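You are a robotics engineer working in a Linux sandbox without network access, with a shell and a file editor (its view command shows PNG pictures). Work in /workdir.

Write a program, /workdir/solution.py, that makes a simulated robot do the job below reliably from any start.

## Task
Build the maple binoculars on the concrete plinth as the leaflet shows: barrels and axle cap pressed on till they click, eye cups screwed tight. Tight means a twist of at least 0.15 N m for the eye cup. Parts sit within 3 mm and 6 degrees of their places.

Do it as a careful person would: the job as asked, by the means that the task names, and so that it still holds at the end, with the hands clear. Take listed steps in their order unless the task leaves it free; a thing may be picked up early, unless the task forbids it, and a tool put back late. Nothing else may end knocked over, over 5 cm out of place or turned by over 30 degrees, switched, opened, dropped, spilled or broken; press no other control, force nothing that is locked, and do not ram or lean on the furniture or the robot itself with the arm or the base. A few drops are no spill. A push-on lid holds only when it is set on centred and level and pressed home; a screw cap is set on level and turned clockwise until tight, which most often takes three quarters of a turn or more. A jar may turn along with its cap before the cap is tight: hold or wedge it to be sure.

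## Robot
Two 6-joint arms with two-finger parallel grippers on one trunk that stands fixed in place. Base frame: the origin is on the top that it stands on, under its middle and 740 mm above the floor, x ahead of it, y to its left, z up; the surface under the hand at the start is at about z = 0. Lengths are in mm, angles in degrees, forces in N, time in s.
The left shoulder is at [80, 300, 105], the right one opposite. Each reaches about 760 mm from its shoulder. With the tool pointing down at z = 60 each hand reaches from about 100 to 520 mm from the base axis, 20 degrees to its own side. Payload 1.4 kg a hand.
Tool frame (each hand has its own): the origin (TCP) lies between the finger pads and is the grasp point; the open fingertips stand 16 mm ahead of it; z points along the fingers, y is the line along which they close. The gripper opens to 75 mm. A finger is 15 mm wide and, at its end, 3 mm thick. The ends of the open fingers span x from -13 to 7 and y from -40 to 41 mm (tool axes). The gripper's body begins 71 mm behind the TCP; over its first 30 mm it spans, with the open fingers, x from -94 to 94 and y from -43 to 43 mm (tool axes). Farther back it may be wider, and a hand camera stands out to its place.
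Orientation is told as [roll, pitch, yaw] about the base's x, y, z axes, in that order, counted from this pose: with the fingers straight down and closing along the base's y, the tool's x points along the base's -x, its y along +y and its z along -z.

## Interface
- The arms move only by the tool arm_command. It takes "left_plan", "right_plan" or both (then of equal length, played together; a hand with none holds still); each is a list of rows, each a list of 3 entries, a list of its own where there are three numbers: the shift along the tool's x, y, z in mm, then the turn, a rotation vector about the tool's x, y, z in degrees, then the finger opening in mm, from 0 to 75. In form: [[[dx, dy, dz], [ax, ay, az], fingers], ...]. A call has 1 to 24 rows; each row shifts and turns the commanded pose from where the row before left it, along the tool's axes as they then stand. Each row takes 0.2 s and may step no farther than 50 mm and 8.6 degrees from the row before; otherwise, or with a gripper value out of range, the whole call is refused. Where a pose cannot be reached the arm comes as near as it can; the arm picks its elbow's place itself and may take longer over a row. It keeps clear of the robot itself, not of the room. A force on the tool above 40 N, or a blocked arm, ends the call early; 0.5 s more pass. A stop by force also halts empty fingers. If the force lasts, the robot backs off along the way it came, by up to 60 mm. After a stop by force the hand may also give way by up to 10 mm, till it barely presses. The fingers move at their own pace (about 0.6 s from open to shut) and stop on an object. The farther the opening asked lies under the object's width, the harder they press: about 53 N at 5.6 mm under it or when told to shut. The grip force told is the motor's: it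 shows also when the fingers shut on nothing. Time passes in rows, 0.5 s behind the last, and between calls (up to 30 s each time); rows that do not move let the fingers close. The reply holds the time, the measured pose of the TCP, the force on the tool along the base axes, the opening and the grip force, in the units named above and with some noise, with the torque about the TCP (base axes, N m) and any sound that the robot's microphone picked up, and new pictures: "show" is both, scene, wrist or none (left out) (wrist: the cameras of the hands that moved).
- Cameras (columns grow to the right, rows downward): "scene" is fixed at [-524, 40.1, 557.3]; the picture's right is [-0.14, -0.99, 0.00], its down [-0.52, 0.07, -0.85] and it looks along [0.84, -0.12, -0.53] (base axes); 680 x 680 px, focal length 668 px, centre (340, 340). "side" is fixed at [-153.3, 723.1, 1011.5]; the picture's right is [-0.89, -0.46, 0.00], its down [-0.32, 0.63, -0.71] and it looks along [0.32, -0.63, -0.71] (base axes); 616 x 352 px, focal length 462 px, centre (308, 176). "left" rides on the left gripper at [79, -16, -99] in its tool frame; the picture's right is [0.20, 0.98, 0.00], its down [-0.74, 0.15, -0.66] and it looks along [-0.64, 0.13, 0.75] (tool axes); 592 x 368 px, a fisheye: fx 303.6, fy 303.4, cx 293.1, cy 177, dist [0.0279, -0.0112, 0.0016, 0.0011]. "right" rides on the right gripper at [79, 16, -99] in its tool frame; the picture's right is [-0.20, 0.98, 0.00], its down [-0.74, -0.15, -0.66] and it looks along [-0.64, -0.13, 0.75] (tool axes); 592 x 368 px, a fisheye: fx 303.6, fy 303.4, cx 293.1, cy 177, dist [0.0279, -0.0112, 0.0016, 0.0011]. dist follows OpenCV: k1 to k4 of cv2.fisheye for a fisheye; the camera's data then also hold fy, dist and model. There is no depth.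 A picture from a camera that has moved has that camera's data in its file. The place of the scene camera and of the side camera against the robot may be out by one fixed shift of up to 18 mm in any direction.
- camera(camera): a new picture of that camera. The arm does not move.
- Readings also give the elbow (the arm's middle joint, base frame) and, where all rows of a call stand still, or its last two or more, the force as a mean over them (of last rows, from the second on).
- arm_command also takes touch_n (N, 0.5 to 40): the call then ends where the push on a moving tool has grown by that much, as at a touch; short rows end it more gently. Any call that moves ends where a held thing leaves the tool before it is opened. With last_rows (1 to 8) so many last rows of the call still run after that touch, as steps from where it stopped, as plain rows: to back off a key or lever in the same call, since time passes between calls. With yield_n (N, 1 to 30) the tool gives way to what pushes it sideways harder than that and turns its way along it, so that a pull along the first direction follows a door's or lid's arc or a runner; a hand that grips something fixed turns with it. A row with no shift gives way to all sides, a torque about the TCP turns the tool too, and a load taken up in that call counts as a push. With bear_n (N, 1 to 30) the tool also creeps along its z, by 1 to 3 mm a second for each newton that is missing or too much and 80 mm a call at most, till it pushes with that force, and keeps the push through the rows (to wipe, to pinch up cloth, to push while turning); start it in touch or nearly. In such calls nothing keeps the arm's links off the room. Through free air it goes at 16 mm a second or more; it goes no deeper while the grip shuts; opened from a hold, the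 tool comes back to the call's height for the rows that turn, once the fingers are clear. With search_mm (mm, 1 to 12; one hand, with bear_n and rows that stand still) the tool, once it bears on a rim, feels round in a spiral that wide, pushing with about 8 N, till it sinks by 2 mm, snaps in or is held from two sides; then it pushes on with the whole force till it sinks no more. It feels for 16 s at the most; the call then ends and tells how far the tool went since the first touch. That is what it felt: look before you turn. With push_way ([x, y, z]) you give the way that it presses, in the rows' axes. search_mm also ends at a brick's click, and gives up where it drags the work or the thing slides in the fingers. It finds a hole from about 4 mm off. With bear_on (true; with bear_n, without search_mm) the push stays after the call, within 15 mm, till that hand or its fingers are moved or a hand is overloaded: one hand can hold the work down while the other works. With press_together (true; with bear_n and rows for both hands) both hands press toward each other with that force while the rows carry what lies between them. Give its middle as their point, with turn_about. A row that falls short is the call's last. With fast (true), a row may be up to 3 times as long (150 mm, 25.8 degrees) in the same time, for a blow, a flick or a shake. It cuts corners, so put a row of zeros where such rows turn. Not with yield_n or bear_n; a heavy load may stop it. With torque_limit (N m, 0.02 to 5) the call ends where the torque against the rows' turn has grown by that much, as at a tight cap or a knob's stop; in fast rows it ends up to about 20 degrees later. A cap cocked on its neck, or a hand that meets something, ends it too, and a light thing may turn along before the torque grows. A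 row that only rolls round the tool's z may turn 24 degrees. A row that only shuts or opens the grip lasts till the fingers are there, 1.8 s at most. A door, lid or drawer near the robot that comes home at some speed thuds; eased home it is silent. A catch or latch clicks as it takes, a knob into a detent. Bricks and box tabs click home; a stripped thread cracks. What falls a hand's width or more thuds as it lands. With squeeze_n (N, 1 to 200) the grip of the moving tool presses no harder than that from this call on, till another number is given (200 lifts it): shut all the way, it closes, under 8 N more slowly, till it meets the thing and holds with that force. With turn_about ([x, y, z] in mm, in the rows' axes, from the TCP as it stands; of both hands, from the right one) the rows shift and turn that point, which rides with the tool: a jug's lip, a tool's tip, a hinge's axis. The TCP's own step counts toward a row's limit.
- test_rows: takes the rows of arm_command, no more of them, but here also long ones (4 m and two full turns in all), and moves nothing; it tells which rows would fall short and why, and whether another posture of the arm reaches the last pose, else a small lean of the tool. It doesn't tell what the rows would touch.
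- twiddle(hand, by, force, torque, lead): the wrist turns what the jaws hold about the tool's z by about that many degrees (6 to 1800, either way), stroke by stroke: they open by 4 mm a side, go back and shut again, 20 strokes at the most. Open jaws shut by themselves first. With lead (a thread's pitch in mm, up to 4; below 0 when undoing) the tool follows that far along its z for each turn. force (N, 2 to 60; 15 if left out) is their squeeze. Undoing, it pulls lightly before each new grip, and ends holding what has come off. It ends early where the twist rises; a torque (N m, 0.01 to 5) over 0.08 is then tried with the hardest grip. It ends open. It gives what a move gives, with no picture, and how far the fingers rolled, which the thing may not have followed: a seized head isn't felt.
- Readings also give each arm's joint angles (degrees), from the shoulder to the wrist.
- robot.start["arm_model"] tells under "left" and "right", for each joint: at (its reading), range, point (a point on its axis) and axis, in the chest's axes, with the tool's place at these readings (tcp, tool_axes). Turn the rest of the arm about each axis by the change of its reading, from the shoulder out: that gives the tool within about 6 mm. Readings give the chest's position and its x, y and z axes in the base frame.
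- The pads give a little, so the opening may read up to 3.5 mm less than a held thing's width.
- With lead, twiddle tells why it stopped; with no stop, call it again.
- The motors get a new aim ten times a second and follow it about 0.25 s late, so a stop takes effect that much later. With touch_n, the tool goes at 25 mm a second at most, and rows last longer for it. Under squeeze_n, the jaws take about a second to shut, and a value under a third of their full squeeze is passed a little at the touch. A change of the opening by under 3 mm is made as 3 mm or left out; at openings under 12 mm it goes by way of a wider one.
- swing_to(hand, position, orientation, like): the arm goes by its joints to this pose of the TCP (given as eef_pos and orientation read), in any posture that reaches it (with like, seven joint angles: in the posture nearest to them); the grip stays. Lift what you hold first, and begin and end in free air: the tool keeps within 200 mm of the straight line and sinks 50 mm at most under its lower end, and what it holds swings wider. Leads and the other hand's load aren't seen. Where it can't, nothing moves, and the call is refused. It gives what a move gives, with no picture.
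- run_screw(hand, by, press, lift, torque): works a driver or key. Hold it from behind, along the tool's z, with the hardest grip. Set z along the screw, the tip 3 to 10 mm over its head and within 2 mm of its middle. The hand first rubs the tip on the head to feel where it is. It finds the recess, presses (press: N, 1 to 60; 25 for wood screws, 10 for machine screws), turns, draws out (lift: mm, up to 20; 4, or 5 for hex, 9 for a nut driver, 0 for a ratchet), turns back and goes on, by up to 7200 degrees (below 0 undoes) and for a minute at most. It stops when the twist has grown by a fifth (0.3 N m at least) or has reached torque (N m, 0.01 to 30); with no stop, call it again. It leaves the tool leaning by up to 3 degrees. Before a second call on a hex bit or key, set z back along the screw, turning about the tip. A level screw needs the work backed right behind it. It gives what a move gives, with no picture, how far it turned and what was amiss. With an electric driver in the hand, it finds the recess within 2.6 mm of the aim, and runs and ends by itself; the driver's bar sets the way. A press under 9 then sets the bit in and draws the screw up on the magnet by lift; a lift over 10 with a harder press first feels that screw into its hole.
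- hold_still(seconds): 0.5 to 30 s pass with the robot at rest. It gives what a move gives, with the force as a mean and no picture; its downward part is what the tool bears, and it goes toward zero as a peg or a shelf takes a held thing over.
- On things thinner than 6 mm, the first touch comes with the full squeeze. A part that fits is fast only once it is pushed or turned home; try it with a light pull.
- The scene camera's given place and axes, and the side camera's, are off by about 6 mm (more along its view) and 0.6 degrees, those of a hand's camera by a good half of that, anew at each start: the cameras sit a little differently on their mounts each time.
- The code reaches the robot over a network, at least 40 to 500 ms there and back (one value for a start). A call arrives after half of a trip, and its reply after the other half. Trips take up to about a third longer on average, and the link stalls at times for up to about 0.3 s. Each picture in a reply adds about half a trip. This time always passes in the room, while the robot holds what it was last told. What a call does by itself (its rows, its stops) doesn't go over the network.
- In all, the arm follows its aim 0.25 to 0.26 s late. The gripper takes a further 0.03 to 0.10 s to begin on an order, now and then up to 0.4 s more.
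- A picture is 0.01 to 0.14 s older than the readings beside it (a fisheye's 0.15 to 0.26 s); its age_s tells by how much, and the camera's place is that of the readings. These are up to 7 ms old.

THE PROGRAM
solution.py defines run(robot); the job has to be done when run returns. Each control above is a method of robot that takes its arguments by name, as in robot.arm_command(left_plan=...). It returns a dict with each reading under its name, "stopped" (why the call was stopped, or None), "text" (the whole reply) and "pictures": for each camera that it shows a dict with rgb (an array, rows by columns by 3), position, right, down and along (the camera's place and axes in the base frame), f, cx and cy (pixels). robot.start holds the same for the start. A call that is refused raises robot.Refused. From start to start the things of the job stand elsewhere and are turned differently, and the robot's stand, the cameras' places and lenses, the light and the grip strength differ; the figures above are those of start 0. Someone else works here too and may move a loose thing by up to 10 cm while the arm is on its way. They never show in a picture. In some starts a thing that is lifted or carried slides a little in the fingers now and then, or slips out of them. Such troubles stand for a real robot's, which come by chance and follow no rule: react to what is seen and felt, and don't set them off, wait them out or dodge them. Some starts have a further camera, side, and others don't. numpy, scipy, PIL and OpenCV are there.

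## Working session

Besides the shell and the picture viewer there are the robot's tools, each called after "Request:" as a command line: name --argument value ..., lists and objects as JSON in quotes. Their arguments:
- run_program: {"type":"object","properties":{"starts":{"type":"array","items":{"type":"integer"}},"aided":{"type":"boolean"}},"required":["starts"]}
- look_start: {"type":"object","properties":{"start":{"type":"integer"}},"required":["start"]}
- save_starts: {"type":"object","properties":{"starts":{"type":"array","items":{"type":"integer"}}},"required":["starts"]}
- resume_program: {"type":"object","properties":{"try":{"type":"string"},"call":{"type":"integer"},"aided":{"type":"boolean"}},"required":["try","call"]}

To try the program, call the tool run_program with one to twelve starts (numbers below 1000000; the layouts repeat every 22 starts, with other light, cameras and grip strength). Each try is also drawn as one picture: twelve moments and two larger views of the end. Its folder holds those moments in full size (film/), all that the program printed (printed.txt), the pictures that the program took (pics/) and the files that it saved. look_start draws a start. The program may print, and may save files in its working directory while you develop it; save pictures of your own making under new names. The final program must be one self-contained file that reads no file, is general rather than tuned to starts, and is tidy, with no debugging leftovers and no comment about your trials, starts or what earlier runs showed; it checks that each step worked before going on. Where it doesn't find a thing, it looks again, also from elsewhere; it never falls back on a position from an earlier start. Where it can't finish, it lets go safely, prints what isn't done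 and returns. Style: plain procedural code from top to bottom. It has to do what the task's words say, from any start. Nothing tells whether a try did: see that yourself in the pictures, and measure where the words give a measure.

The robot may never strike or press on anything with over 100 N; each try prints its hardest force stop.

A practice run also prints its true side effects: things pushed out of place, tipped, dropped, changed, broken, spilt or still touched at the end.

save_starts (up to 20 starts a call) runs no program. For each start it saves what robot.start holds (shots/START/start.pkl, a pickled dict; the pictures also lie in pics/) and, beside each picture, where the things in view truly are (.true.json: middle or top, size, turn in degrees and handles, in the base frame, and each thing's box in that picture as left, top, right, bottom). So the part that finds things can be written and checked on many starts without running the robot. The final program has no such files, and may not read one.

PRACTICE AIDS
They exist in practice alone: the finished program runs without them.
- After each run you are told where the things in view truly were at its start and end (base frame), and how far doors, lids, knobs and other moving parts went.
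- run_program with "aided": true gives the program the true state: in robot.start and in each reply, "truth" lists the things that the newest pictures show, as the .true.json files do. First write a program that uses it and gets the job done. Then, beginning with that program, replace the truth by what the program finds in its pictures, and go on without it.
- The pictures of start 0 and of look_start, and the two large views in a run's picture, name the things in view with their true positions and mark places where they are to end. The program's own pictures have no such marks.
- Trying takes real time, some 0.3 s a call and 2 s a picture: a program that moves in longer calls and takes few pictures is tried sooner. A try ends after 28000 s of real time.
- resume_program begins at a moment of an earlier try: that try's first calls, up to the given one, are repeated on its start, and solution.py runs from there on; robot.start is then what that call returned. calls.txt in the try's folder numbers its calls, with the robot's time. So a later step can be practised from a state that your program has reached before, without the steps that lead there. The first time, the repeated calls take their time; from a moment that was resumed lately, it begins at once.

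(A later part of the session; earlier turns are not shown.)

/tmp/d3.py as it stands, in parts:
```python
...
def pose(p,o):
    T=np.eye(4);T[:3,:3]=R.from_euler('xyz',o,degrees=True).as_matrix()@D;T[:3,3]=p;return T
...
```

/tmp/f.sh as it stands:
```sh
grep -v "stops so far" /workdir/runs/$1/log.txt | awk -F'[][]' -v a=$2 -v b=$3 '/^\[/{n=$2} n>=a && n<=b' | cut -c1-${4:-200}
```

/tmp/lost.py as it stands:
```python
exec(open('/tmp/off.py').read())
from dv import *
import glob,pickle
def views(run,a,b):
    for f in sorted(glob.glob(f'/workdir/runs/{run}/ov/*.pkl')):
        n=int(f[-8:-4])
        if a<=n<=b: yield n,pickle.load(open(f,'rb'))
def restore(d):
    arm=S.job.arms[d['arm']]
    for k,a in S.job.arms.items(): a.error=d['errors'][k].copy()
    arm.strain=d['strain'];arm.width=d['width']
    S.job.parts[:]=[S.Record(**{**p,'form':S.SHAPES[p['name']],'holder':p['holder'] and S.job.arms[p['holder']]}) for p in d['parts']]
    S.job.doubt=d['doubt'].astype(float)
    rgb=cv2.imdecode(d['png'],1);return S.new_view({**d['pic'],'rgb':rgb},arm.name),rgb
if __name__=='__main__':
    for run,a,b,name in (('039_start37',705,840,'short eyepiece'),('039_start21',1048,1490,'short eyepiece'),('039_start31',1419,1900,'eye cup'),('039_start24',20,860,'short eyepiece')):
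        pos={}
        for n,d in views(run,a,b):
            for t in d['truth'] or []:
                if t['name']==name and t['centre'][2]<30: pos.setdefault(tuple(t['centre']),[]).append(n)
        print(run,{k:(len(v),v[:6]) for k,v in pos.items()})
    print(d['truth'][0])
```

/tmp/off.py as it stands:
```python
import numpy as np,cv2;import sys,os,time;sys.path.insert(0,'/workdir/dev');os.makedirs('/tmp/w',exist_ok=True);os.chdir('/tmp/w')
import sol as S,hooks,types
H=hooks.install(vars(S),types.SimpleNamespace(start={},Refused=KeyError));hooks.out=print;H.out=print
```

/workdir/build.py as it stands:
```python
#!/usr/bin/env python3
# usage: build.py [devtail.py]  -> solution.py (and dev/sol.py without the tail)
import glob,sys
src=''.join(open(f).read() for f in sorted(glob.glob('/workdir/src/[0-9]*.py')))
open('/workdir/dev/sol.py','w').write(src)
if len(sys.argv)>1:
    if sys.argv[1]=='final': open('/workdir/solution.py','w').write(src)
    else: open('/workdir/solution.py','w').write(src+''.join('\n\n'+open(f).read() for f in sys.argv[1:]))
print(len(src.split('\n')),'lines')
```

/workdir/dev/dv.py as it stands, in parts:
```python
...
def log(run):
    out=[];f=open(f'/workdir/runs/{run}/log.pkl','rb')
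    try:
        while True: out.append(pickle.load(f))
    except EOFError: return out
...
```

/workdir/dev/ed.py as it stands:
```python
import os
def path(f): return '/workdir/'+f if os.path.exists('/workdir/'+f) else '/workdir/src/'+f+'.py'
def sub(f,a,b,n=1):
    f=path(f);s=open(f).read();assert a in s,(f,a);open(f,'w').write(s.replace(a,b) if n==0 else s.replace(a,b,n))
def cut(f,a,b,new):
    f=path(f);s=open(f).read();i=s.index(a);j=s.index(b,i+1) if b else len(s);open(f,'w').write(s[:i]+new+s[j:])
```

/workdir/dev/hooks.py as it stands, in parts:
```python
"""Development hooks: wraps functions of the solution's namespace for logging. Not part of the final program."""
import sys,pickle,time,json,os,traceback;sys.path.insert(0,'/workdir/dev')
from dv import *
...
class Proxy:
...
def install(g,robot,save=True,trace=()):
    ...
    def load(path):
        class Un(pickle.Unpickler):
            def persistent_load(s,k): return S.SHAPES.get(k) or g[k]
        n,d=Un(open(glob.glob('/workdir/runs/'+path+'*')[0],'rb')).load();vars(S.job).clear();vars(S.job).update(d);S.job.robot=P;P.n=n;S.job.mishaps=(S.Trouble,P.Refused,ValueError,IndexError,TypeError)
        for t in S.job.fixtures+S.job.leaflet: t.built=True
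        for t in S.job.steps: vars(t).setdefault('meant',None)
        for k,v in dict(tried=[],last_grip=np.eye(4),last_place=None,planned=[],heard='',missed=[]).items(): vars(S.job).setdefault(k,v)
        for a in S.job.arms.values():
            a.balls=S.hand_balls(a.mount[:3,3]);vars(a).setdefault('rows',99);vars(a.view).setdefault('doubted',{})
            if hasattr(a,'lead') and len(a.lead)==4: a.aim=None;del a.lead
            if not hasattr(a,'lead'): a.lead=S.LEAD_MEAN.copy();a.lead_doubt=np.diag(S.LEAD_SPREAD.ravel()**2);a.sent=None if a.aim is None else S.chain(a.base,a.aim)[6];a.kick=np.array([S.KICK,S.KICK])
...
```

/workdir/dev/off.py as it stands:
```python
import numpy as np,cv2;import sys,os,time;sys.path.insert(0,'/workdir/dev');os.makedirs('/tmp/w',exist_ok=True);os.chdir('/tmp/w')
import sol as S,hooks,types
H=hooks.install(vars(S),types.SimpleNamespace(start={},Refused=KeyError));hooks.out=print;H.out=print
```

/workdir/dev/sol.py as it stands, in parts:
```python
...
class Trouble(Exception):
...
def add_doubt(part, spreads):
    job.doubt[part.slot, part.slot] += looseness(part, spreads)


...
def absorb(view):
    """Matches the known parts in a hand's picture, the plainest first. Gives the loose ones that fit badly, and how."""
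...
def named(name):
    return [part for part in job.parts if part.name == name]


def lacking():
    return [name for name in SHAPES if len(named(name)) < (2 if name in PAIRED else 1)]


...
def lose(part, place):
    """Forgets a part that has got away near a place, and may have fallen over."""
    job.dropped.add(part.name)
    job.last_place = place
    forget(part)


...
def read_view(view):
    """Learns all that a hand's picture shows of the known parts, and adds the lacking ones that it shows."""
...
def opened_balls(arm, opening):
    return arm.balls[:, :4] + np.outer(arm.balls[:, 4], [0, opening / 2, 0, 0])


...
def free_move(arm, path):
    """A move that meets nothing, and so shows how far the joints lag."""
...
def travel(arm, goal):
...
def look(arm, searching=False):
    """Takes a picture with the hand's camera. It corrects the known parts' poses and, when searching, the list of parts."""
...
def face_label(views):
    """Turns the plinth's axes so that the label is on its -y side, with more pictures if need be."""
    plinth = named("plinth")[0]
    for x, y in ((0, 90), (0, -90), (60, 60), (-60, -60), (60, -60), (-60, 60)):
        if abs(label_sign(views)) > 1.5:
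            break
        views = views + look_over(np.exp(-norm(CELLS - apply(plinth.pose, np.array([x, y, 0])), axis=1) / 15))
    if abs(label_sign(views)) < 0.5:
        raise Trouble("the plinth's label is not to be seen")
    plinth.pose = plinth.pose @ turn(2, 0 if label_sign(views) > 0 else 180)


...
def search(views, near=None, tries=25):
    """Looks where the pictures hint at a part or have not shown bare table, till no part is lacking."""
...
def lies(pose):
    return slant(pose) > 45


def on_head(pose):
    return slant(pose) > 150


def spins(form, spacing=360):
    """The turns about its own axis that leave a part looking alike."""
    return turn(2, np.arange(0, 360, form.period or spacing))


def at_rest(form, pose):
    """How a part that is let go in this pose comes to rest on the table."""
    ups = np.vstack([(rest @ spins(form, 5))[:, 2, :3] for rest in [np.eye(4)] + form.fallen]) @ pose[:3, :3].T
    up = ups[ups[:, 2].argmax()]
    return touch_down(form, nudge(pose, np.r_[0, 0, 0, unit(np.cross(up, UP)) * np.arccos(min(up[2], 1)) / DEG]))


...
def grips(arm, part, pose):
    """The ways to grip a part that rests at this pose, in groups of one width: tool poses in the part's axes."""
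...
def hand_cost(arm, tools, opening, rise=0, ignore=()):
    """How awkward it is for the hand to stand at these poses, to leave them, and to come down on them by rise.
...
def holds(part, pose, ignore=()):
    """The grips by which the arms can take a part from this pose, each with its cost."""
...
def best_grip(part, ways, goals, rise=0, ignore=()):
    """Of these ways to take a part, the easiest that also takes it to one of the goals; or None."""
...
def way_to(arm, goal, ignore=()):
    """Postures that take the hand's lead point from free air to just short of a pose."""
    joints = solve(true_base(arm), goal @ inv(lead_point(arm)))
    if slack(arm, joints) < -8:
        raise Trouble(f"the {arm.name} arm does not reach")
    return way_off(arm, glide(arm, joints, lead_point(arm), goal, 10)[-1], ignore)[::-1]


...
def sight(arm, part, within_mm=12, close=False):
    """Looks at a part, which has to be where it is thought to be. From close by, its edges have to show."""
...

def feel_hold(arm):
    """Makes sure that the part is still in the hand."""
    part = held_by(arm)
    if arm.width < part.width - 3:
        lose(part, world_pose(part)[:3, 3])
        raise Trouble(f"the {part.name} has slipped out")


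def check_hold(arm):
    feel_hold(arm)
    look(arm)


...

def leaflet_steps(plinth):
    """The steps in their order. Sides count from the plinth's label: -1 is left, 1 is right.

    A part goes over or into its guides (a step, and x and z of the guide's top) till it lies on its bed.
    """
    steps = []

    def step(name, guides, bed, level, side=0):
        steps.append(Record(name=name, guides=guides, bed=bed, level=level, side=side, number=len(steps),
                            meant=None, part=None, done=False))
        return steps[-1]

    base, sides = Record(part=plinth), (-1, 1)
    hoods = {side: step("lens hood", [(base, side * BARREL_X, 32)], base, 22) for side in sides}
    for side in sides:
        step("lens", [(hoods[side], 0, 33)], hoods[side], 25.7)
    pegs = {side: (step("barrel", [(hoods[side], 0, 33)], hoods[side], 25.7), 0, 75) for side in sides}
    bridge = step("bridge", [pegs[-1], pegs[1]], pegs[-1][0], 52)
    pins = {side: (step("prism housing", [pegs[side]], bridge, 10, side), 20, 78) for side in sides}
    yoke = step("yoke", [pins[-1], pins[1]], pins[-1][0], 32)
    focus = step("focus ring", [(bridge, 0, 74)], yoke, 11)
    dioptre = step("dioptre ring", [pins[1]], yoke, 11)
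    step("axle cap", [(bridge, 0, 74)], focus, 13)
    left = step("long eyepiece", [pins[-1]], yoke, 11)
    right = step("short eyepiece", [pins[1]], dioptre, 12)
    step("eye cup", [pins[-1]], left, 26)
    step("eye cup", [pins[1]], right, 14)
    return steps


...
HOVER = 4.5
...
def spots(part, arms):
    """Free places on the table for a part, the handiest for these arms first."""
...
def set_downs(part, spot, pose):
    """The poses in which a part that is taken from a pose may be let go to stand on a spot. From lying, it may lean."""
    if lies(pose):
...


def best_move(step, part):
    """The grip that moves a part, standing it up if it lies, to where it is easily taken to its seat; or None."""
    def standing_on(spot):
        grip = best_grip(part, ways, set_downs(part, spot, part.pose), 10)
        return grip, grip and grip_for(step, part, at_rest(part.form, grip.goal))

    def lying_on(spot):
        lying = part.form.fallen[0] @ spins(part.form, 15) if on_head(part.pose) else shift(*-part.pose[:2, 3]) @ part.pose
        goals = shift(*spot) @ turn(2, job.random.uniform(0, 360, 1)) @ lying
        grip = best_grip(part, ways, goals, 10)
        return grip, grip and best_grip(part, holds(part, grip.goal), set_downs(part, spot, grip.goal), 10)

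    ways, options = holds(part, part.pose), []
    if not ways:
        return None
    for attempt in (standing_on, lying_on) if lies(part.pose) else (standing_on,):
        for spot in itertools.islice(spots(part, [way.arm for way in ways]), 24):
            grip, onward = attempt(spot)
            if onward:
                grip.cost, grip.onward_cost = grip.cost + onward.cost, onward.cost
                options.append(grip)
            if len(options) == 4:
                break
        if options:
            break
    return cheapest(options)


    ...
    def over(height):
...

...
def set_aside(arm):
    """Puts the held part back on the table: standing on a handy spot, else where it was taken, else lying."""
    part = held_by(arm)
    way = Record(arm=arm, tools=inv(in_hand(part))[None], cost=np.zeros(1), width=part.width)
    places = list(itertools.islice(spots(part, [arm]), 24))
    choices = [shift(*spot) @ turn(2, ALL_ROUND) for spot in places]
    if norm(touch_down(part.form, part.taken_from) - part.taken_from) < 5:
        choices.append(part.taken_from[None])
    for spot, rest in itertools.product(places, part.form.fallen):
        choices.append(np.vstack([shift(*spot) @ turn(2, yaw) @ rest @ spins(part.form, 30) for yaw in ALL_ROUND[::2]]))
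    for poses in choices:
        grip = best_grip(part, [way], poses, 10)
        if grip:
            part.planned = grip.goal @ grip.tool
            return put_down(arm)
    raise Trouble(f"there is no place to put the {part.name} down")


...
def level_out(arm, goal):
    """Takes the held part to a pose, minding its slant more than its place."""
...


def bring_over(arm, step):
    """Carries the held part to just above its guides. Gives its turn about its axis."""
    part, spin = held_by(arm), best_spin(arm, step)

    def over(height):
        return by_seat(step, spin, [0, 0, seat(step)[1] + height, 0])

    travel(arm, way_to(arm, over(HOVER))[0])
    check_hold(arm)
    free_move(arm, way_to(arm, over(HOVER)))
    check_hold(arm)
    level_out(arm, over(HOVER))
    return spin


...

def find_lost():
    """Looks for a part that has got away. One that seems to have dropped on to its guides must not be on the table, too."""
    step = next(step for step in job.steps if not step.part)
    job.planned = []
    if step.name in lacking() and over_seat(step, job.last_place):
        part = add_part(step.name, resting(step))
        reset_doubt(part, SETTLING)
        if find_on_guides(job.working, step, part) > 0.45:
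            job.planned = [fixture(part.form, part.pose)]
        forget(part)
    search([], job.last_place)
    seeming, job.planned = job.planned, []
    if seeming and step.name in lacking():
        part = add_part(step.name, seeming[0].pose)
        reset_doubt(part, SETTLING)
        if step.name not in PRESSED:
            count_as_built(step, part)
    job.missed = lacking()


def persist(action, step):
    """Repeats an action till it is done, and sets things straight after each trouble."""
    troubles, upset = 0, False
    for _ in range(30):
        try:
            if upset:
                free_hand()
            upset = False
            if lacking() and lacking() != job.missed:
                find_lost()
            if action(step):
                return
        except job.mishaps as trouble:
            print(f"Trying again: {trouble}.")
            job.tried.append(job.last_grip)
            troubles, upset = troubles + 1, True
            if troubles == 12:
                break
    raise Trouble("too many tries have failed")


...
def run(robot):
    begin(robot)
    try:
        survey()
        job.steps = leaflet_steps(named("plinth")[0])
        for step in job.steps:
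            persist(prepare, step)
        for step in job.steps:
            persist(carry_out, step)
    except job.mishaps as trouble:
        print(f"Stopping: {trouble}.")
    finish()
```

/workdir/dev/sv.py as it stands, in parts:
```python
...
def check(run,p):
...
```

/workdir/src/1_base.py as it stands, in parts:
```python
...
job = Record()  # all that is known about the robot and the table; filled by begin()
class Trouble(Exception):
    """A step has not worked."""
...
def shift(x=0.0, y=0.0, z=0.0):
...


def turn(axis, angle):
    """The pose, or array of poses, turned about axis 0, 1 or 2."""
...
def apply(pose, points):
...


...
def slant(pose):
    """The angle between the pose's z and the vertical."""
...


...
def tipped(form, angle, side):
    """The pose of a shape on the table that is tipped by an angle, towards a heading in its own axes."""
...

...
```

```bash
cd /workdir; cp -r src /tmp/src_bak11; cat > /tmp/e1.py <<'EOF'
import sys;sys.path.insert(0,'/workdir/dev')
from ed import *
sub('8_build','''def leaflet_steps(plinth):''','''def leaflet_steps(base):''')
sub('8_build','''    base, sides = Record(part=plinth), (-1, 1)
''','''    sides = (-1, 1)
''')
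sub('8_build','''    plinth = named("plinth")[0]
    builder =''','''    plinth = job.base.part
    builder =''')
sub('8_build','''    """Puts the held part back on the table: standing on a handy spot, else where it was taken, else lying."""''',
'''    """Puts the held part back on the table: standing on a handy spot, else where it was taken, else lying.

    While another thing is missing, only the place where it was taken is known to be free.
    """''')
sub('8_build','''        choices.append(part.taken_from[None])
''','''        choices.insert(0 if lacking() else len(choices), part.taken_from[None])
''')
sub('8_build','''    travel(arm, way_to(arm, over(HOVER))[0])
    check_hold(arm)
    free_move(arm, way_to(arm, over(HOVER)))
    check_hold(arm)
''','''    def check():
        check_hold(arm)
        if step.number == 0:  # the bare plinth is a loose thing, too
            sight(arm, job.base.part, close=True)

    travel(arm, way_to(arm, over(HOVER))[0])
    check()
    free_move(arm, way_to(arm, over(HOVER)))
    check()
''')
sub('9_run','''        job.steps = leaflet_steps(named("plinth")[0])
''','''        job.base = Record(part=named("plinth")[0])
        job.steps = leaflet_steps(job.base)
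''')
sub('9_run','''def persist(action, step):''','''def follow_plinth():
    """Takes up a plinth that has been found anew. Its label and all that is built on it go with it."""
    if "plinth" in lacking():
        job.missed = []
        raise Trouble("the plinth is not to be found")
    old, new = job.base.part, named("plinth")[0]
    if new is not old:
        new.pose = new.pose @ turn(2, 0 if new.pose[:, 0] @ old.pose[:, 0] > 0 else 180)
        job.base.part = new
        for part in job.parts:
            if part.built:
                part.pose = new.pose @ inv(old.pose) @ part.pose
                add_doubt(part, [3, 3, 0, 0, 0, 2])


def persist(action, step):''')
sub('9_run','''                find_lost()
            if action''','''                find_lost()
            follow_plinth()
            if action''')
sub('dev/hooks.py','''        for t in S.job.steps: vars(t).setdefault('meant',None)
''','''        for t in S.job.steps: vars(t).setdefault('meant',None)
        if S.job.steps: vars(S.job).setdefault('base',S.job.steps[0].bed)
''')
EOF
python3 /tmp/e1.py; ./build.py; grep -n "leaflet_steps" dev/t*.py
cat > /tmp/p1.py <<'EOF'
exec(open('/tmp/lost.py').read().split("if __name__")[0])
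import re,collections
rng=np.random.default_rng(0);C=collections.Counter()
for run in sorted(glob.glob('/workdir/runs/040_*'))[:8]:
    run=os.path.basename(run)
    L=open(f'/workdir/runs/{run}/log.txt').read()
    m=re.search(r'\[(\d+)\] *put_on lens hood',L)
    if not m: continue
    n0=int(m.group(1));H.load(f'{run}/st/{n0:04d}_put_on')
    for n,d in list(views(run,n0,n0+15))[:2]:
        res=[]
        for k in range(12):
            v,rgb=restore(d);S.job.steps
            p=S.named('plinth')[0];true=p.pose.copy();a=rng.uniform(0,6.28) if k>1 else np.arctan2(true[1,0],true[0,0])+k*np.pi;r=rng.uniform(15,100) if k>1 else rng.uniform(15,45)
            p.pose=S.shift(r*np.cos(a),r*np.sin(a))@p.pose
            S.read_view(v)
            q=S.named('plinth')
            if not q: o='gone'
            elif q[0] is not p: o='new%.0f'%S.norm((q[0].pose-true)[:3,3])
            elif p.number not in v.seen: o='unseen'
            else: o='KEPT(%.0f,sh %.2f)'%(S.norm((p.pose-true)[:3,3]),v.seen[p.number].share)
            res.append(o)
        print(run,n,res)
EOF
python3 /tmp/p1.py
```

```text
2617 lines
dev/t2.py:4:    old=job.steps;job.steps=leaflet_steps(named('plinth')[0])
dev/t6.py:5:        begin(H.P);survey();job.steps = leaflet_steps(named("plinth")[0]);[persist(prepare,s) for s in job.steps];print('prepared')
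dev/t8.py:19:        begin(H.P);survey();job.steps=leaflet_steps(named("plinth")[0])
dev/t9.py:19:        begin(H.P);survey();job.steps=leaflet_steps(named("plinth")[0])
040_start44 165 ['new0', 'new0', 'KEPT(0,sh 0.83)', 'new0', 'unseen', 'unseen', 'KEPT(0,sh 0.93)', 'KEPT(0,sh 0.94)', 'new0', 'new0', 'new0', 'new0']
040_start44 167 ['new0', 'new0', 'new0', 'unseen', 'new0', 'new0', 'unseen', 'new0', 'new0', 'new0', 'new0', 'new0']
040_start46 180 ['unseen', 'unseen', 'unseen', 'unseen', 'unseen', 'unseen', 'unseen', 'unseen', 'KEPT(0,sh 0.91)', 'unseen', 'unseen', 'unseen']
040_start46 182 ['unseen', 'new0', 'KEPT(24,sh 0.50)', 'new0', 'unseen', 'unseen', 'new11', 'new0', 'new0', 'unseen', 'unseen', 'gone']
040_start48 144 ['KEPT(0,sh 0.76)', 'new0', 'unseen', 'unseen', 'unseen', 'unseen', 'new0', 'new0', 'new0', 'new0', 'new0', 'unseen']
040_start48 147 ['unseen', 'KEPT(0,sh 0.80)', 'KEPT(0,sh 0.80)', 'unseen', 'unseen', 'unseen', 'unseen', 'unseen', 'unseen', 'unseen', 'unseen', 'unseen']
040_start50 135 ['new0', 'new0', 'new0', 'new0', 'new0', 'new0', 'new0', 'new0', 'unseen', 'new0', 'new0', 'new0']
040_start50 137 ['unseen', 'unseen', 'unseen', 'unseen', 'unseen', 'unseen', 'unseen', 'unseen', 'unseen', 'unseen', 'unseen', 'unseen']
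040_start51 138 ['new52', 'KEPT(44,sh 0.74)', 'unseen', 'new52', 'new52', 'new52', 'new52', 'new52', 'new52', 'KEPT(8,sh 0.69)', 'new52', 'new52']
040_start51 141 ['new71', 'new71', 'new71', 'new71', 'new71', 'KEPT(22,sh 0.53)', 'new71', 'new71', 'unseen', 'new71', 'unseen', 'unseen']
040_start52 129 ['unseen', 'KEPT(1,sh 0.99)', 'unseen', 'unseen', 'KEPT(1,sh 1.00)', 'unseen', 'unseen', 'unseen', 'gone', 'KEPT(80,sh 0.74)', 'unseen', 'gone']
040_start52 131 ['new1', 'new1', 'new1', 'new1', 'unseen', 'new1', 'unseen', 'new1', 'new1', 'new1', 'new1', 'new1']
040_start53 130 ['new0', 'new0', 'new0', 'KEPT(0,sh 0.90)', 'new0', 'new0', 'new0', 'new0', 'unseen', 'new0', 'new0', 'new0']
040_start53 132 ['new0', 'new0', 'new0', 'new0', 'new0', 'new0', 'unseen', 'new0', 'new0', 'unseen', 'new0', 'new0']
040_start56 141 ['new0', 'new0', 'new0', 'new0', 'new0', 'new0', 'unseen', 'new0', 'KEPT(0,sh 0.82)', 'new0', 'new0', 'new0']
040_start56 144 ['new0', 'new0', 'new0', 'unseen', 'new0', 'new0', 'unseen', 'new1', 'new0', 'new0', 'new0', 'new0']
```

```bash
cd /workdir; bash /tmp/f.sh 040_start51 134 150 200; python3 - <<'EOF'
import cv2,numpy as np
a=[cv2.imread(f'/workdir/runs/{p}.jpg') for p in('040_start51/ov/0138','040_start51/ov/0141','040_start52/ov/0129','040_start46/ov/0180')]
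cv2.imwrite('/workdir/v/a.png',np.vstack([np.hstack(a[:2]),np.hstack(a[2:])]))
EOF
```

```text
[135]   look l 18  bar0:98 hoo8:83
[136]  pick -> width 54.6 in hand off plan [-0.93 -0.69 -0.35  0.68 -0.02 -0.2 ]
[136]  put_on lens hood
[138]   look l 18 HELD 79% step [ 0.01 -0.01 -0.05 -0.01 -0.03  0.01] hoo8:79
[141]   look l 18 HELD 79% step [ 0.07 -0.02 -0.15 -0.05 -0.02  0.02] cup5:91 hoo8:80
[143]    settle 1 steps [-2.61 -0.81 -0.15 -0.12  0.19 -0.1 ] -> [-0.43 -0.63  0.08 -0.01 -0.3  -0.01] 0.7
[143]   level_out -> al/ac [0.21 0.74] over-top 4.4 over-seat 14.4 tilt [0.28 0.08] yaw 0.0 F [-0.2, -1.2, -0.4] w 54.6
[143]   engage lens hood
[144]     look l 18 HELD 82% step [ 0.18 -0.06 -0.26 -0.03  0.04  0.02] cup5:90 hoo8:82
[146]     settle 2 steps [ 0.98 -0.2   0.39 -0.4  -1.36  0.16] -> [ 0.5  -0.18  0.31 -0.41 -1.24  0.35] 1.5
[147]     look l 18 HELD 82% step [ 0.21 -0.07 -0.29 -0.04  0.09  0.03] cup5:91 hoo8:82
[147]    line_up -> PECK want [0.02 0.05] got [-0.23  0.07] yaw 0.00 0.00
[148]    dip -> al/ac [-0.    0.67] over-top -4.8 over-seat 5.2 tilt [ 1.82 -0.18] yaw 0.0 F [-1.2, 0.1, -1.7] w 54.6 
[149]    slide_home -> al/ac [0.71 0.75] over-top -10.9 over-seat -0.9 tilt [ 0.16 -0.02] yaw 0.0 F [-0.3, 0.7, 1.0] w 54.6 True
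[149]   engage -> al/ac [0.71 0.75] over-top -10.9 over-seat -0.9 tilt [ 0.16 -0.02] yaw 0.0 F [-0.3, 0.7, 1.0] w 54.6
```

View /workdir/v/a.png

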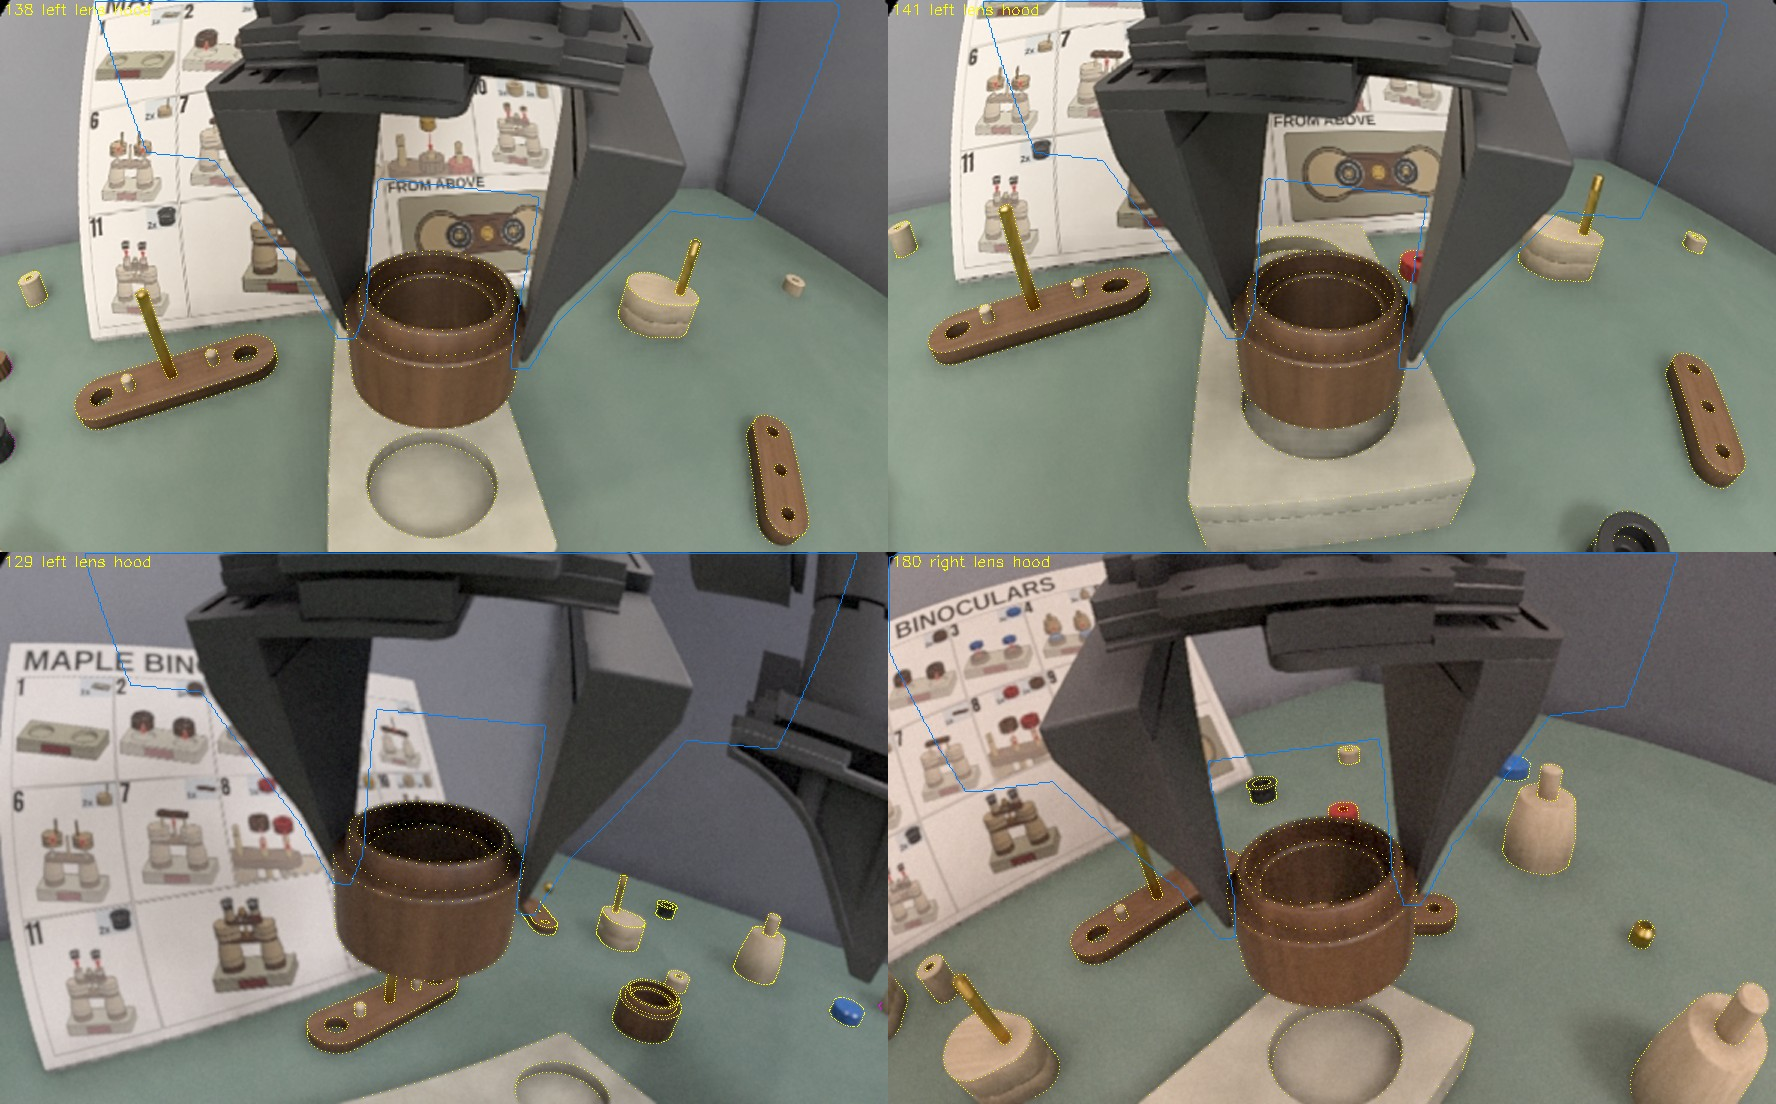

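```bash
cd /workdir; cat > /tmp/e1.py <<'EOF'
import sys;sys.path.insert(0,'/workdir/dev')
from ed import *
cut('8_build','''    def check():
''','''    level_out(arm, over(HOVER))''','''    travel(arm, way_to(arm, over(HOVER))[0])
    check_hold(arm)
    free_move(arm, way_to(arm, over(HOVER)))
    view = check_hold(arm)
    if step.number == 0:
        check_plinth(view)
''')
sub('8_build','''def bring_over(arm, step):''','''def check_plinth(view):
    """The bare plinth is a loose thing, too. It has to show plainly where it is thought to be."""
    plinth = job.base.part
    if plinth.number not in view.seen or view.seen[plinth.number].share < 0.7:
        lose(plinth, plinth.pose[:3, 3])
        raise Trouble("the plinth is not where it was")


def bring_over(arm, step):''')
sub('7_hand','''    feel_hold(arm)
    look(arm)
''','''    feel_hold(arm)
    return look(arm)
''')
for f in ('t6','t8','t9'):
    s=open(f'/workdir/dev/{f}.py').read().replace('job.steps = leaflet_steps(named("plinth")[0])','job.steps=leaflet_steps(named("plinth")[0])').replace('job.steps=leaflet_steps(named("plinth")[0])','job.base=Record(part=named("plinth")[0]);job.steps=leaflet_steps(job.base)');open(f'/workdir/dev/{f}.py','w').write(s)
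EOF
python3 /tmp/e1.py; ./build.py
cat > /tmp/p1.py <<'EOF'
exec(open('/tmp/lost.py').read().split("if __name__")[0])
import re,collections
rng=np.random.default_rng(0);C=collections.Counter()
for run in sorted(glob.glob('/workdir/runs/0[34][389]_*')+glob.glob('/workdir/runs/040_*')):
    run=os.path.basename(run)
    if not os.path.exists(f'/workdir/runs/{run}/log.txt'): continue
    L=open(f'/workdir/runs/{run}/log.txt').read()
    m=re.search(r'\[(\d+)\] *put_on lens hood',L)
    if not m: continue
    n0=int(m.group(1))
    try: H.load(f'{run}/st/{n0:04d}_put_on')
    except Exception as e: print(run,e);continue
    for n,d in list(views(run,n0,n0+15))[1:2]:
        res=[]
        for k in range(8):
            v,rgb=restore(d)
            p=S.named('plinth')[0];true=p.pose.copy();a=rng.uniform(0,6.28) if k>2 else np.arctan2(true[1,0],true[0,0])+k*np.pi;r=rng.uniform(15,100)*(k>0)
            p.pose=S.shift(r*np.cos(a),r*np.sin(a))@p.pose
            S.absorb(v)
            o='-' if p.number not in v.seen else '%.0f:%.2f'%(S.norm((p.pose-true)[:3,3]),v.seen[p.number].share)
            res.append(o)
        print(run,n,' '.join(res))
EOF
python3 /tmp/p1.py
```

```text
2622 lines
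033_start25 115 0:0.96 - 19:0.53 - - - - -
033_start29 115 0:0.95 77:0.61 - - - - - -
033_start30 93 0:0.97 - - - - - - -
033_start31 85 0:0.85 - - - - - - -
033_start32 113 0:0.96 0:0.89 - - - - - -
033_start33 134 0:0.89 - - - - - - -
033_start35 87 0:0.96 - - - - - - -
033_start37 107 0:0.97 0:0.94 - - - - - -
033_start39 104 0:0.94 - - - - - - -
038_start22 192 0:0.96 - 0:0.91 - - - - -
038_start24 171 0:0.98 62:0.54 - - - - - -
038_start26 159 0:0.84 - - - - - - -
038_start28 106 0:0.89 - - - - - - -
038_start29 133 0:0.96 44:0.50 - - - - - -
038_start30 133 0:0.88 - - - - - - -
038_start33 189 0:0.89 0:0.84 - - - - - -
038_start34 184 0:0.89 - - - - - - -
038_start35 100 0:0.96 0:0.91 0:0.92 - - - - -
038_start36 106 0:0.84 - - - - - - -
038_start38 117 0:0.86 - - - - - - -
038_start41 105 0:0.81 - - - - - - -
039_start20 112 0:0.95 - - - - - - -
039_start21 116 0:0.92 - - - - - - -
039_start22 186 0:0.97 - - - 93:0.68 - - -
039_start23 110 0:0.73 - - - - - - -
039_start24 880 0:0.96 - - - - - - -
039_start25 149 0:0.99 - 0:0.99 - - - - -
039_start27 162 0:0.97 - - - - - - -
039_start31 109 0:0.88 - - - - - - -
039_start32 141 0:0.96 - - - - - - -
039_start37 155 0:0.91 - - - - - - -
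039_start39 118 0:0.94 - - - - - - -
039_start40 113 0:0.96 91:0.81 - - - - - -
040_start44 167 0:0.97 - - - - - - -
040_start46 182 0:0.98 - - - - - - -
040_start48 147 0:0.86 - - - - - - -
040_start50 137 0:0.82 - - - - - - -
040_start51 141 0:0.96 60:0.50 - - - - - -
040_start52 131 0:0.88 - - - - - 1:0.86 -
040_start53 132 0:0.90 - - - - - - -
040_start56 144 0:0.84 - - - - - - -
040_start57 98 0:0.96 - - - - - - -
040_start58 109 0:0.86 - - - - - - -
040_start63 107 0:0.82 - - - - - - -
040_start65 108 0:0.89 - - - - - - -
```

```bash
cd /workdir; cat > /tmp/u1.py <<'EOF'
exec(open('/tmp/off.py').read())
import itertools
for snap in ('042_start60/st/0062_move','042_start52/st/0062_move','042_start46/st/0186','042_start58/st/0074'):
    H.load(snap)
    part=[p for p in S.named('eye cup') if S.on_head(p.pose)]
    if not part: print(snap,'none');continue
    part=part[0];print(snap,part.pose[:3,3],S.slant(part.pose))
    for arm in S.job.arms.values():
        g=S.grips(arm,part,part.pose)[0];print(' ',arm.name,'w',g.width,'finite',np.isfinite(g.cost).sum(),len(g.cost),'tips z',S.apply(part.pose@g.tools,np.array([[0,0,16.]]))[:,0,2].min().round(1))
    ways=S.holds(part,part.pose)
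    for w in ways: print('  way',w.arm.name,len(w.cost),sorted(set(w.tilts)),w.cost[:3])
    spot=next(S.spots(part,[w.arm for w in ways]))
    for w in ways:
        goals=S.shift(*spot)@S.turn(2,S.ALL_ROUND)[:,None]@(part.form.fallen[0]@S.spins(part.form,15))[None];goals=goals.reshape(-1,4,4)
        tools=(goals[:,None]@w.tools).reshape(-1,4,4)
        z=S.apply(tools,S.opened_balls(w.arm,w.width+10)[:,:3])[...,2]-w.arm.balls[:,3]
        ok=z.min(1)>-2;print('   above table',ok.sum(),len(ok))
        c=S.hand_cost(w.arm,tools[ok],w.width+10,10,[part]);print('   feasible',np.isfinite(c).sum(),np.sort(c)[:3])
EOF
python3 /tmp/u1.py
```

```text
042_start60/st/0062_move [ 255.41 -592.77   17.23] 179.77488153333755
  right w 26.4 finite 432 432 tips z 6.2
  left w 26.4 finite 432 432 tips z 6.2
  way right 204 [np.float64(-40.0), np.float64(-34.0), np.float64(-28.0), np.float64(-22.0), np.float64(-16.0), np.float64(-10.0), np.float64(-4.0), np.float64(2.0), np.float64(8.0), np.float64(14.0), np.float64(20.0), np.float64(26.0), np.float64(32.0), np.float64(38.0), np.float64(44.0)] [1.73 1.73 1.74]
   above table 0 117504
   feasible 0 []
042_start52/st/0062_move [ 328.45 -673.23   17.55] 179.52808158598378
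  right w 26.4 finite 432 432 tips z 6.5
  left w 26.4 finite 432 432 tips z 6.5
  way right 142 [np.float64(-40.0), np.float64(-34.0), np.float64(-28.0), np.float64(-22.0), np.float64(-16.0), np.float64(-10.0), np.float64(-4.0), np.float64(2.0), np.float64(8.0), np.float64(14.0), np.float64(20.0), np.float64(26.0), np.float64(32.0), np.float64(38.0), np.float64(44.0), np.float64(50.0)] [1.66 1.66 1.66]
   above table 0 81792
   feasible 0 []
042_start46/st/0186 [ 332.19 -583.21   17.05] 179.65575212847773
  right w 26.4 finite 432 432 tips z 6.0
  left w 26.4 finite 432 432 tips z 6.0
  way right 197 [np.float64(-40.0), np.float64(-34.0), np.float64(-28.0), np.float64(-22.0), np.float64(-16.0), np.float64(-10.0), np.float64(-4.0), np.float64(2.0), np.float64(8.0), np.float64(14.0), np.float64(20.0), np.float64(26.0), np.float64(32.0), np.float64(38.0), np.float64(44.0), np.float64(50.0)] [1.77 1.77 1.78]
   above table 0 113472
   feasible 0 []
042_start58/st/0074 [300.14 188.66  17.23] 179.8897934690458
  right w 26.4 finite 432 432 tips z 6.2
  left w 26.4 finite 432 432 tips z 6.2
  way right 13 [np.float64(26.0), np.float64(32.0), np.float64(38.0), np.float64(44.0)] [2.08 2.13 2.2 ]
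  way left 170 [np.float64(-40.0), np.float64(-34.0), np.float64(-28.0), np.float64(-22.0), np.float64(-16.0), np.float64(-10.0), np.float64(-4.0), np.float64(2.0), np.float64(8.0), np.float64(14.0), np.float64(20.0), np.float64(26.0), np.float64(32.0), np.float64(38.0), np.float64(44.0)] [1.81 1.82 1.83]
   above table 0 7488
   feasible 0 []
   above table 0 97920
   feasible 0 []
```

```bash
cd /workdir; cat > /tmp/e1.py <<'EOF'
import sys;sys.path.insert(0,'/workdir/dev')
from ed import *
cut('8_build','''    def lying_on(spot):''','''    ways, options = holds''','''    def lying_on(spot):
        lying = shift(*-part.pose[:2, 3]) @ part.pose
        if on_head(part.pose):  # tipped this far, it falls on its side
            lying = np.vstack([tipped(part.form, angle, 0) @ spins(part.form, 15) for angle in (94, 106)])
        grip = best_grip(part, ways, shift(*spot) @ turn(2, job.random.uniform(0, 360, 1)) @ lying, 10)
        rest = at_rest(part.form, grip.goal) if grip else None
        return grip, grip and best_grip(part, holds(part, rest), set_downs(part, spot, rest), 10)

''')
sub('8_build','''    for attempt in (standing_on, lying_on) if lies(part.pose) else (standing_on,):''','''    for attempt in [standing_on] * (not on_head(part.pose)) + [lying_on] * lies(part.pose):''')
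sub('7_hand','''    return slant(pose) > 45
''','''    return bool(slant(pose) > 45)
''')
EOF
python3 /tmp/e1.py; ./build.py;cat > /tmp/u1.py <<'EOF'
exec(open('/tmp/off.py').read())
import itertools
for snap in ('042_start60/st/0062_move','042_start52/st/0062_move','042_start46/st/0186','042_start58/st/0074'):
    H.load(snap)
    part=[p for p in S.named('eye cup') if S.on_head(p.pose)][0];t=time.time()
    m=S.best_move(S.job.steps[15],part)
    print(snap,time.time()-t,m and (S.slant(m.goal),m.goal[:3,3],[-np.arcsin((T@m.tool)[2,0])/S.DEG for T in (part.pose,m.goal)],(m.goal@m.tool)[2,1]))
EOF
python3 /tmp/u1.py; cat dev/t9.py
```

```text
2624 lines
[62] best_move -> cost 9.0 onward 5.2
042_start60/st/0062_move 3.5452959537506104 (np.float64(106.0), array([  52. , -632. ,   19.9]), [np.float64(44.00000000000001), np.float64(-29.664027678411912)], np.float64(0.1500504794801178))
[62] best_move -> cost 9.5 onward 5.8
042_start52/st/0062_move 2.171428680419922 (np.float64(106.0), array([  28. , -632. ,   19.9]), [np.float64(44.00000000000001), np.float64(-30.241783527047613)], np.float64(0.08662606381991163))
[186] best_move -> cost 9.7 onward 5.3
042_start46/st/0186 2.429032325744629 (np.float64(106.0), array([ 372. , -576. ,   19.9]), [np.float64(44.000000000000014), np.float64(-26.22184979818864)], np.float64(-0.3926491107573567))
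[74] best_move -> cost 12.0 onward 6.9
042_start58/st/0074 0.7898147106170654 (np.float64(106.0), array([ 308. , -512. ,   19.9]), [np.float64(44.00000000000001), np.float64(-29.08876979317571)], np.float64(0.18017634007976646))
def run(robot):
    import sys,time;sys.path.insert(0,'/workdir/dev');import hooks
    g=globals();H=hooks.install(g,robot);H.max_calls=380;H.budget=25
    seed=int(abs(sum(robot.start['right_joint angles']))*1000+np.asarray(robot.start['pictures']['right']['rgb']).sum())%2**31;R=np.random.default_rng(seed)
    seen={}
    f_look=g['look']
    def look3(arm,*a,**k):
        v=f_look(arm,*a,**k);now={}
        for t in H.P.truth or []: now.setdefault(t['name'],[]).append((tuple(int(c) for c in t['centre']),t.get('tilt',0)))
        for n,l in now.items(): seen.setdefault(n,set()).update(l)
        return v
    g['look']=look3
    def upright(step):
        lying=[p for p in loose(step) if lies(p.pose)]
        if step.name in lacking(): job.missed=[];raise Trouble('lacking')
        if lying and not move_nearer(step,lying[0]): raise Trouble('no way')
        return not lying
    try:
        begin(H.P);survey();job.base=Record(part=named("plinth")[0]);job.steps=leaflet_steps(job.base)
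        for number in [15,15,15,15,15,15,15,12,10,15,15,15,15]:
            step=job.steps[number]
            try:
                grip=cheapest(grip_for(step,p,p.pose) for p in loose(step))
                if not grip: H.say('SKIP',step.name);continue
                pick(grip);arm,part=grip.arm,grip.part
                for k in range(300):
                    a=R.uniform(0,6.28);ang=R.uniform(0,35);w=world_pose(part);step6=np.r_[0,0,0,ang*np.cos(a),ang*np.sin(a),0];goal=nudge(w,step6)
                    if number in(6,7):
                        ang=R.uniform(55,75);side=R.choice([-1,1])*R.uniform(75,105)
                        goal=shift(*w[:2,3]+R.normal(size=2)*k/6,R.uniform(20,70))@turn(2,R.uniform(0,360))@tipped(part.form,ang,side)
                    q=solve(true_base(arm),goal@inv(in_hand(part)))
                    if slack(arm,q)>4 and clearance(arm,q[None],arm.width)[0]>15: break
                else: H.say('NOTILT')
                if k<299: travel(arm,q)
                w=world_pose(part);set_fingers(arm,min(arm.width+8,75));set_fingers(arm,0);seen.clear()
                H.say('DROP',step.name,w[:3,3],'slant %.0f'%slant(w));lose(part,w[:3,3]);leave(arm)
                find_lost();print('DROPPED',step.name,'z%.0f s%.0f'%(w[2,3],slant(w)),'->',[(x[0][2],x[1]) for x in seen.get(step.name,[])],'mine',['%.0f'%slant(p.pose) for p in loose(step)])
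                if any(lies(p.pose) for p in loose(step)) or step.name in lacking():
                    if step.name in lacking(): find_lost()
                    if step.name in lacking(): print('LOST',step.name);continue
                    persist(upright,step);seen.clear();look(job.working);print('  UP',[(x[0][2],x[1]) for x in seen.get(step.name,[])])
            except Trouble as e:
                print('trouble',e);free_hand()
                if lacking() and lacking()!=job.missed: find_lost()
    except hooks.Budget as e: print(e)
    except Exception: hooks.out(hooks.traceback.format_exc());print(hooks.traceback.format_exc()[-160:])
    H.snap('end');H.finish()
```

```bash
cd /workdir; bash /tmp/f.sh 042_start55 60 135 230 | grep -v "look"; python3 - <<'EOF'
import cv2,numpy as np,glob
f=[p for p in sorted(glob.glob('/workdir/runs/042_start55/ov/*.jpg')) if 66<=int(p[-8:-4])<=125];print([p[-8:-4] for p in f])
EOF
```

```text
[60] PRINT DROPPED eye cup z98 s26 -> [(9, 0)] mine ['0', '83']
[60] move_nearer eye cup
[60]  best_move -> cost 16.7 onward 4.6
[60]  pick right eye cup6 at [ 328. -312.] slant 83 w 26 cost 16.7 tilt 26 q [  2. -27. 158.  12.  19.  71.] -> [ 276. -552.    3.] slant 14 q [-74.  25. 116.  45. -37.  71.]
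[63] PRINT Trying again: the eye cup is not where it was.
[65] move_nearer eye cup
[65]  best_move -> cost 20.9 onward 5.2
[65]  pick right eye cup6 at [ 322. -298.] slant 82 w 26 cost 20.9 tilt 6 q [  -5.  -22.  152.   27.  -19. -114.] -> [ 308. -568.   12.] slant 82 q [-33.  13. 121.  24.  21. -39.]
[83]   settle 11 steps [ 2.85 -0.86 -6.17 -0.33  0.23  0.55] -> [ 2.89 -0.39 -5.83 -0.31  0.08  0.57] 4.8
[83] PRINT Trying again: the hand does not get round the eye cup.
[84] move_nearer eye cup
[84]  best_move -> cost 19.0 onward 5.3
[84]  pick right eye cup6 at [ 322. -298.] slant 84 w 26 cost 19.0 tilt -3 q [-22.  -8. 144.  25. -22.  49.] -> [ 308. -528.   12.] slant 84 q [-50.  -6. 143.  13.   2.  97.]
[103]   settle 11 steps [ 3.07  0.77 -5.51  0.04 -0.25 -0.04] -> [ 2.63  1.75 -5.58 -1.01 -0.41  0.35] 4.6
[103] PRINT Trying again: the hand does not get round the eye cup.
[104] move_nearer eye cup
[104]  best_move -> cost 24.6 onward 5.6
[104]  pick right eye cup6 at [ 322. -299.] slant 84 w 26 cost 24.6 tilt 8 q [-16. -17. 150.  19. -10.  57.] -> [ 324. -496.   12.] slant 84 q [-46.  -4. 140.  14.  -1.  71.]
[122]   settle 12 steps [ 4.53  1.   -5.6  -0.25 -0.41  0.04] -> [ 4.25  1.96 -5.65 -0.89 -0.74  0.03] 5.2
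[122] PRINT Trying again: the hand does not get round the eye cup.
[123] move_nearer eye cup
[123]  best_move -> cost 29.3 onward 5.2
[123]  best_push -> right cost 28 tip [-4. 18. 10.] track [  9. -34.] q [  5.  -8. 133.  37.   1.   4.] tilt 20
[123]  best_move -> cost 29.2 onward 5.3
[123]  best_push -> right cost 28 tip [-4. 18. 10.] track [  9. -34.] q [  5.  -8. 133.  37.   1.   4.] tilt 20
[123]  best_move -> cost 28.2 onward 5.5
[123]  best_push -> right cost 25 tip [-12.  17.  10.] track [ 33. -56.] q [  3.  10. 115.  57.   0.   3.] tilt 0
[123]  push_along eye cup [ 321.51 -298.89]
[129]   settle 0 steps [ 0.49  0.84 -0.89 -0.02  0.05  0.32] -> [ 0.49  0.84 -0.89 -0.02  0.05  0.32] 0.6
[132]  push_along -> F [2.8, -0.3, 2.0]
[132] move_nearer -> True [ 321.81 -298.79   12.25] slant 83.6
[132] search ['eye cup']
[134] move_nearer eye cup
[134]  best_move -> cost 13.2 onward 4.6
[134]  pick right eye cup6 at [ 331. -326.] slant 83 w 26 cost 13.2 tilt -28 q [-26.  28. 106.  66. -21.  47.] -> [ 308. -568.    3.] slant 14 q [-58.  11. 123.  22. -32. -51.]
['0068', '0071', '0088', '0091', '0107', '0109', '0125']
```

```bash
cd /workdir; python3 - <<'EOF'
import cv2,numpy as np,glob
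a=[cv2.imread(f'/workdir/runs/042_start55/ov/{p}.jpg') for p in('0068','0071','0091','0109')]
cv2.imwrite('/workdir/v/a.png',np.vstack([np.hstack(a[:2]),np.hstack(a[2:])]))
EOF
```

```text
(no output)
```

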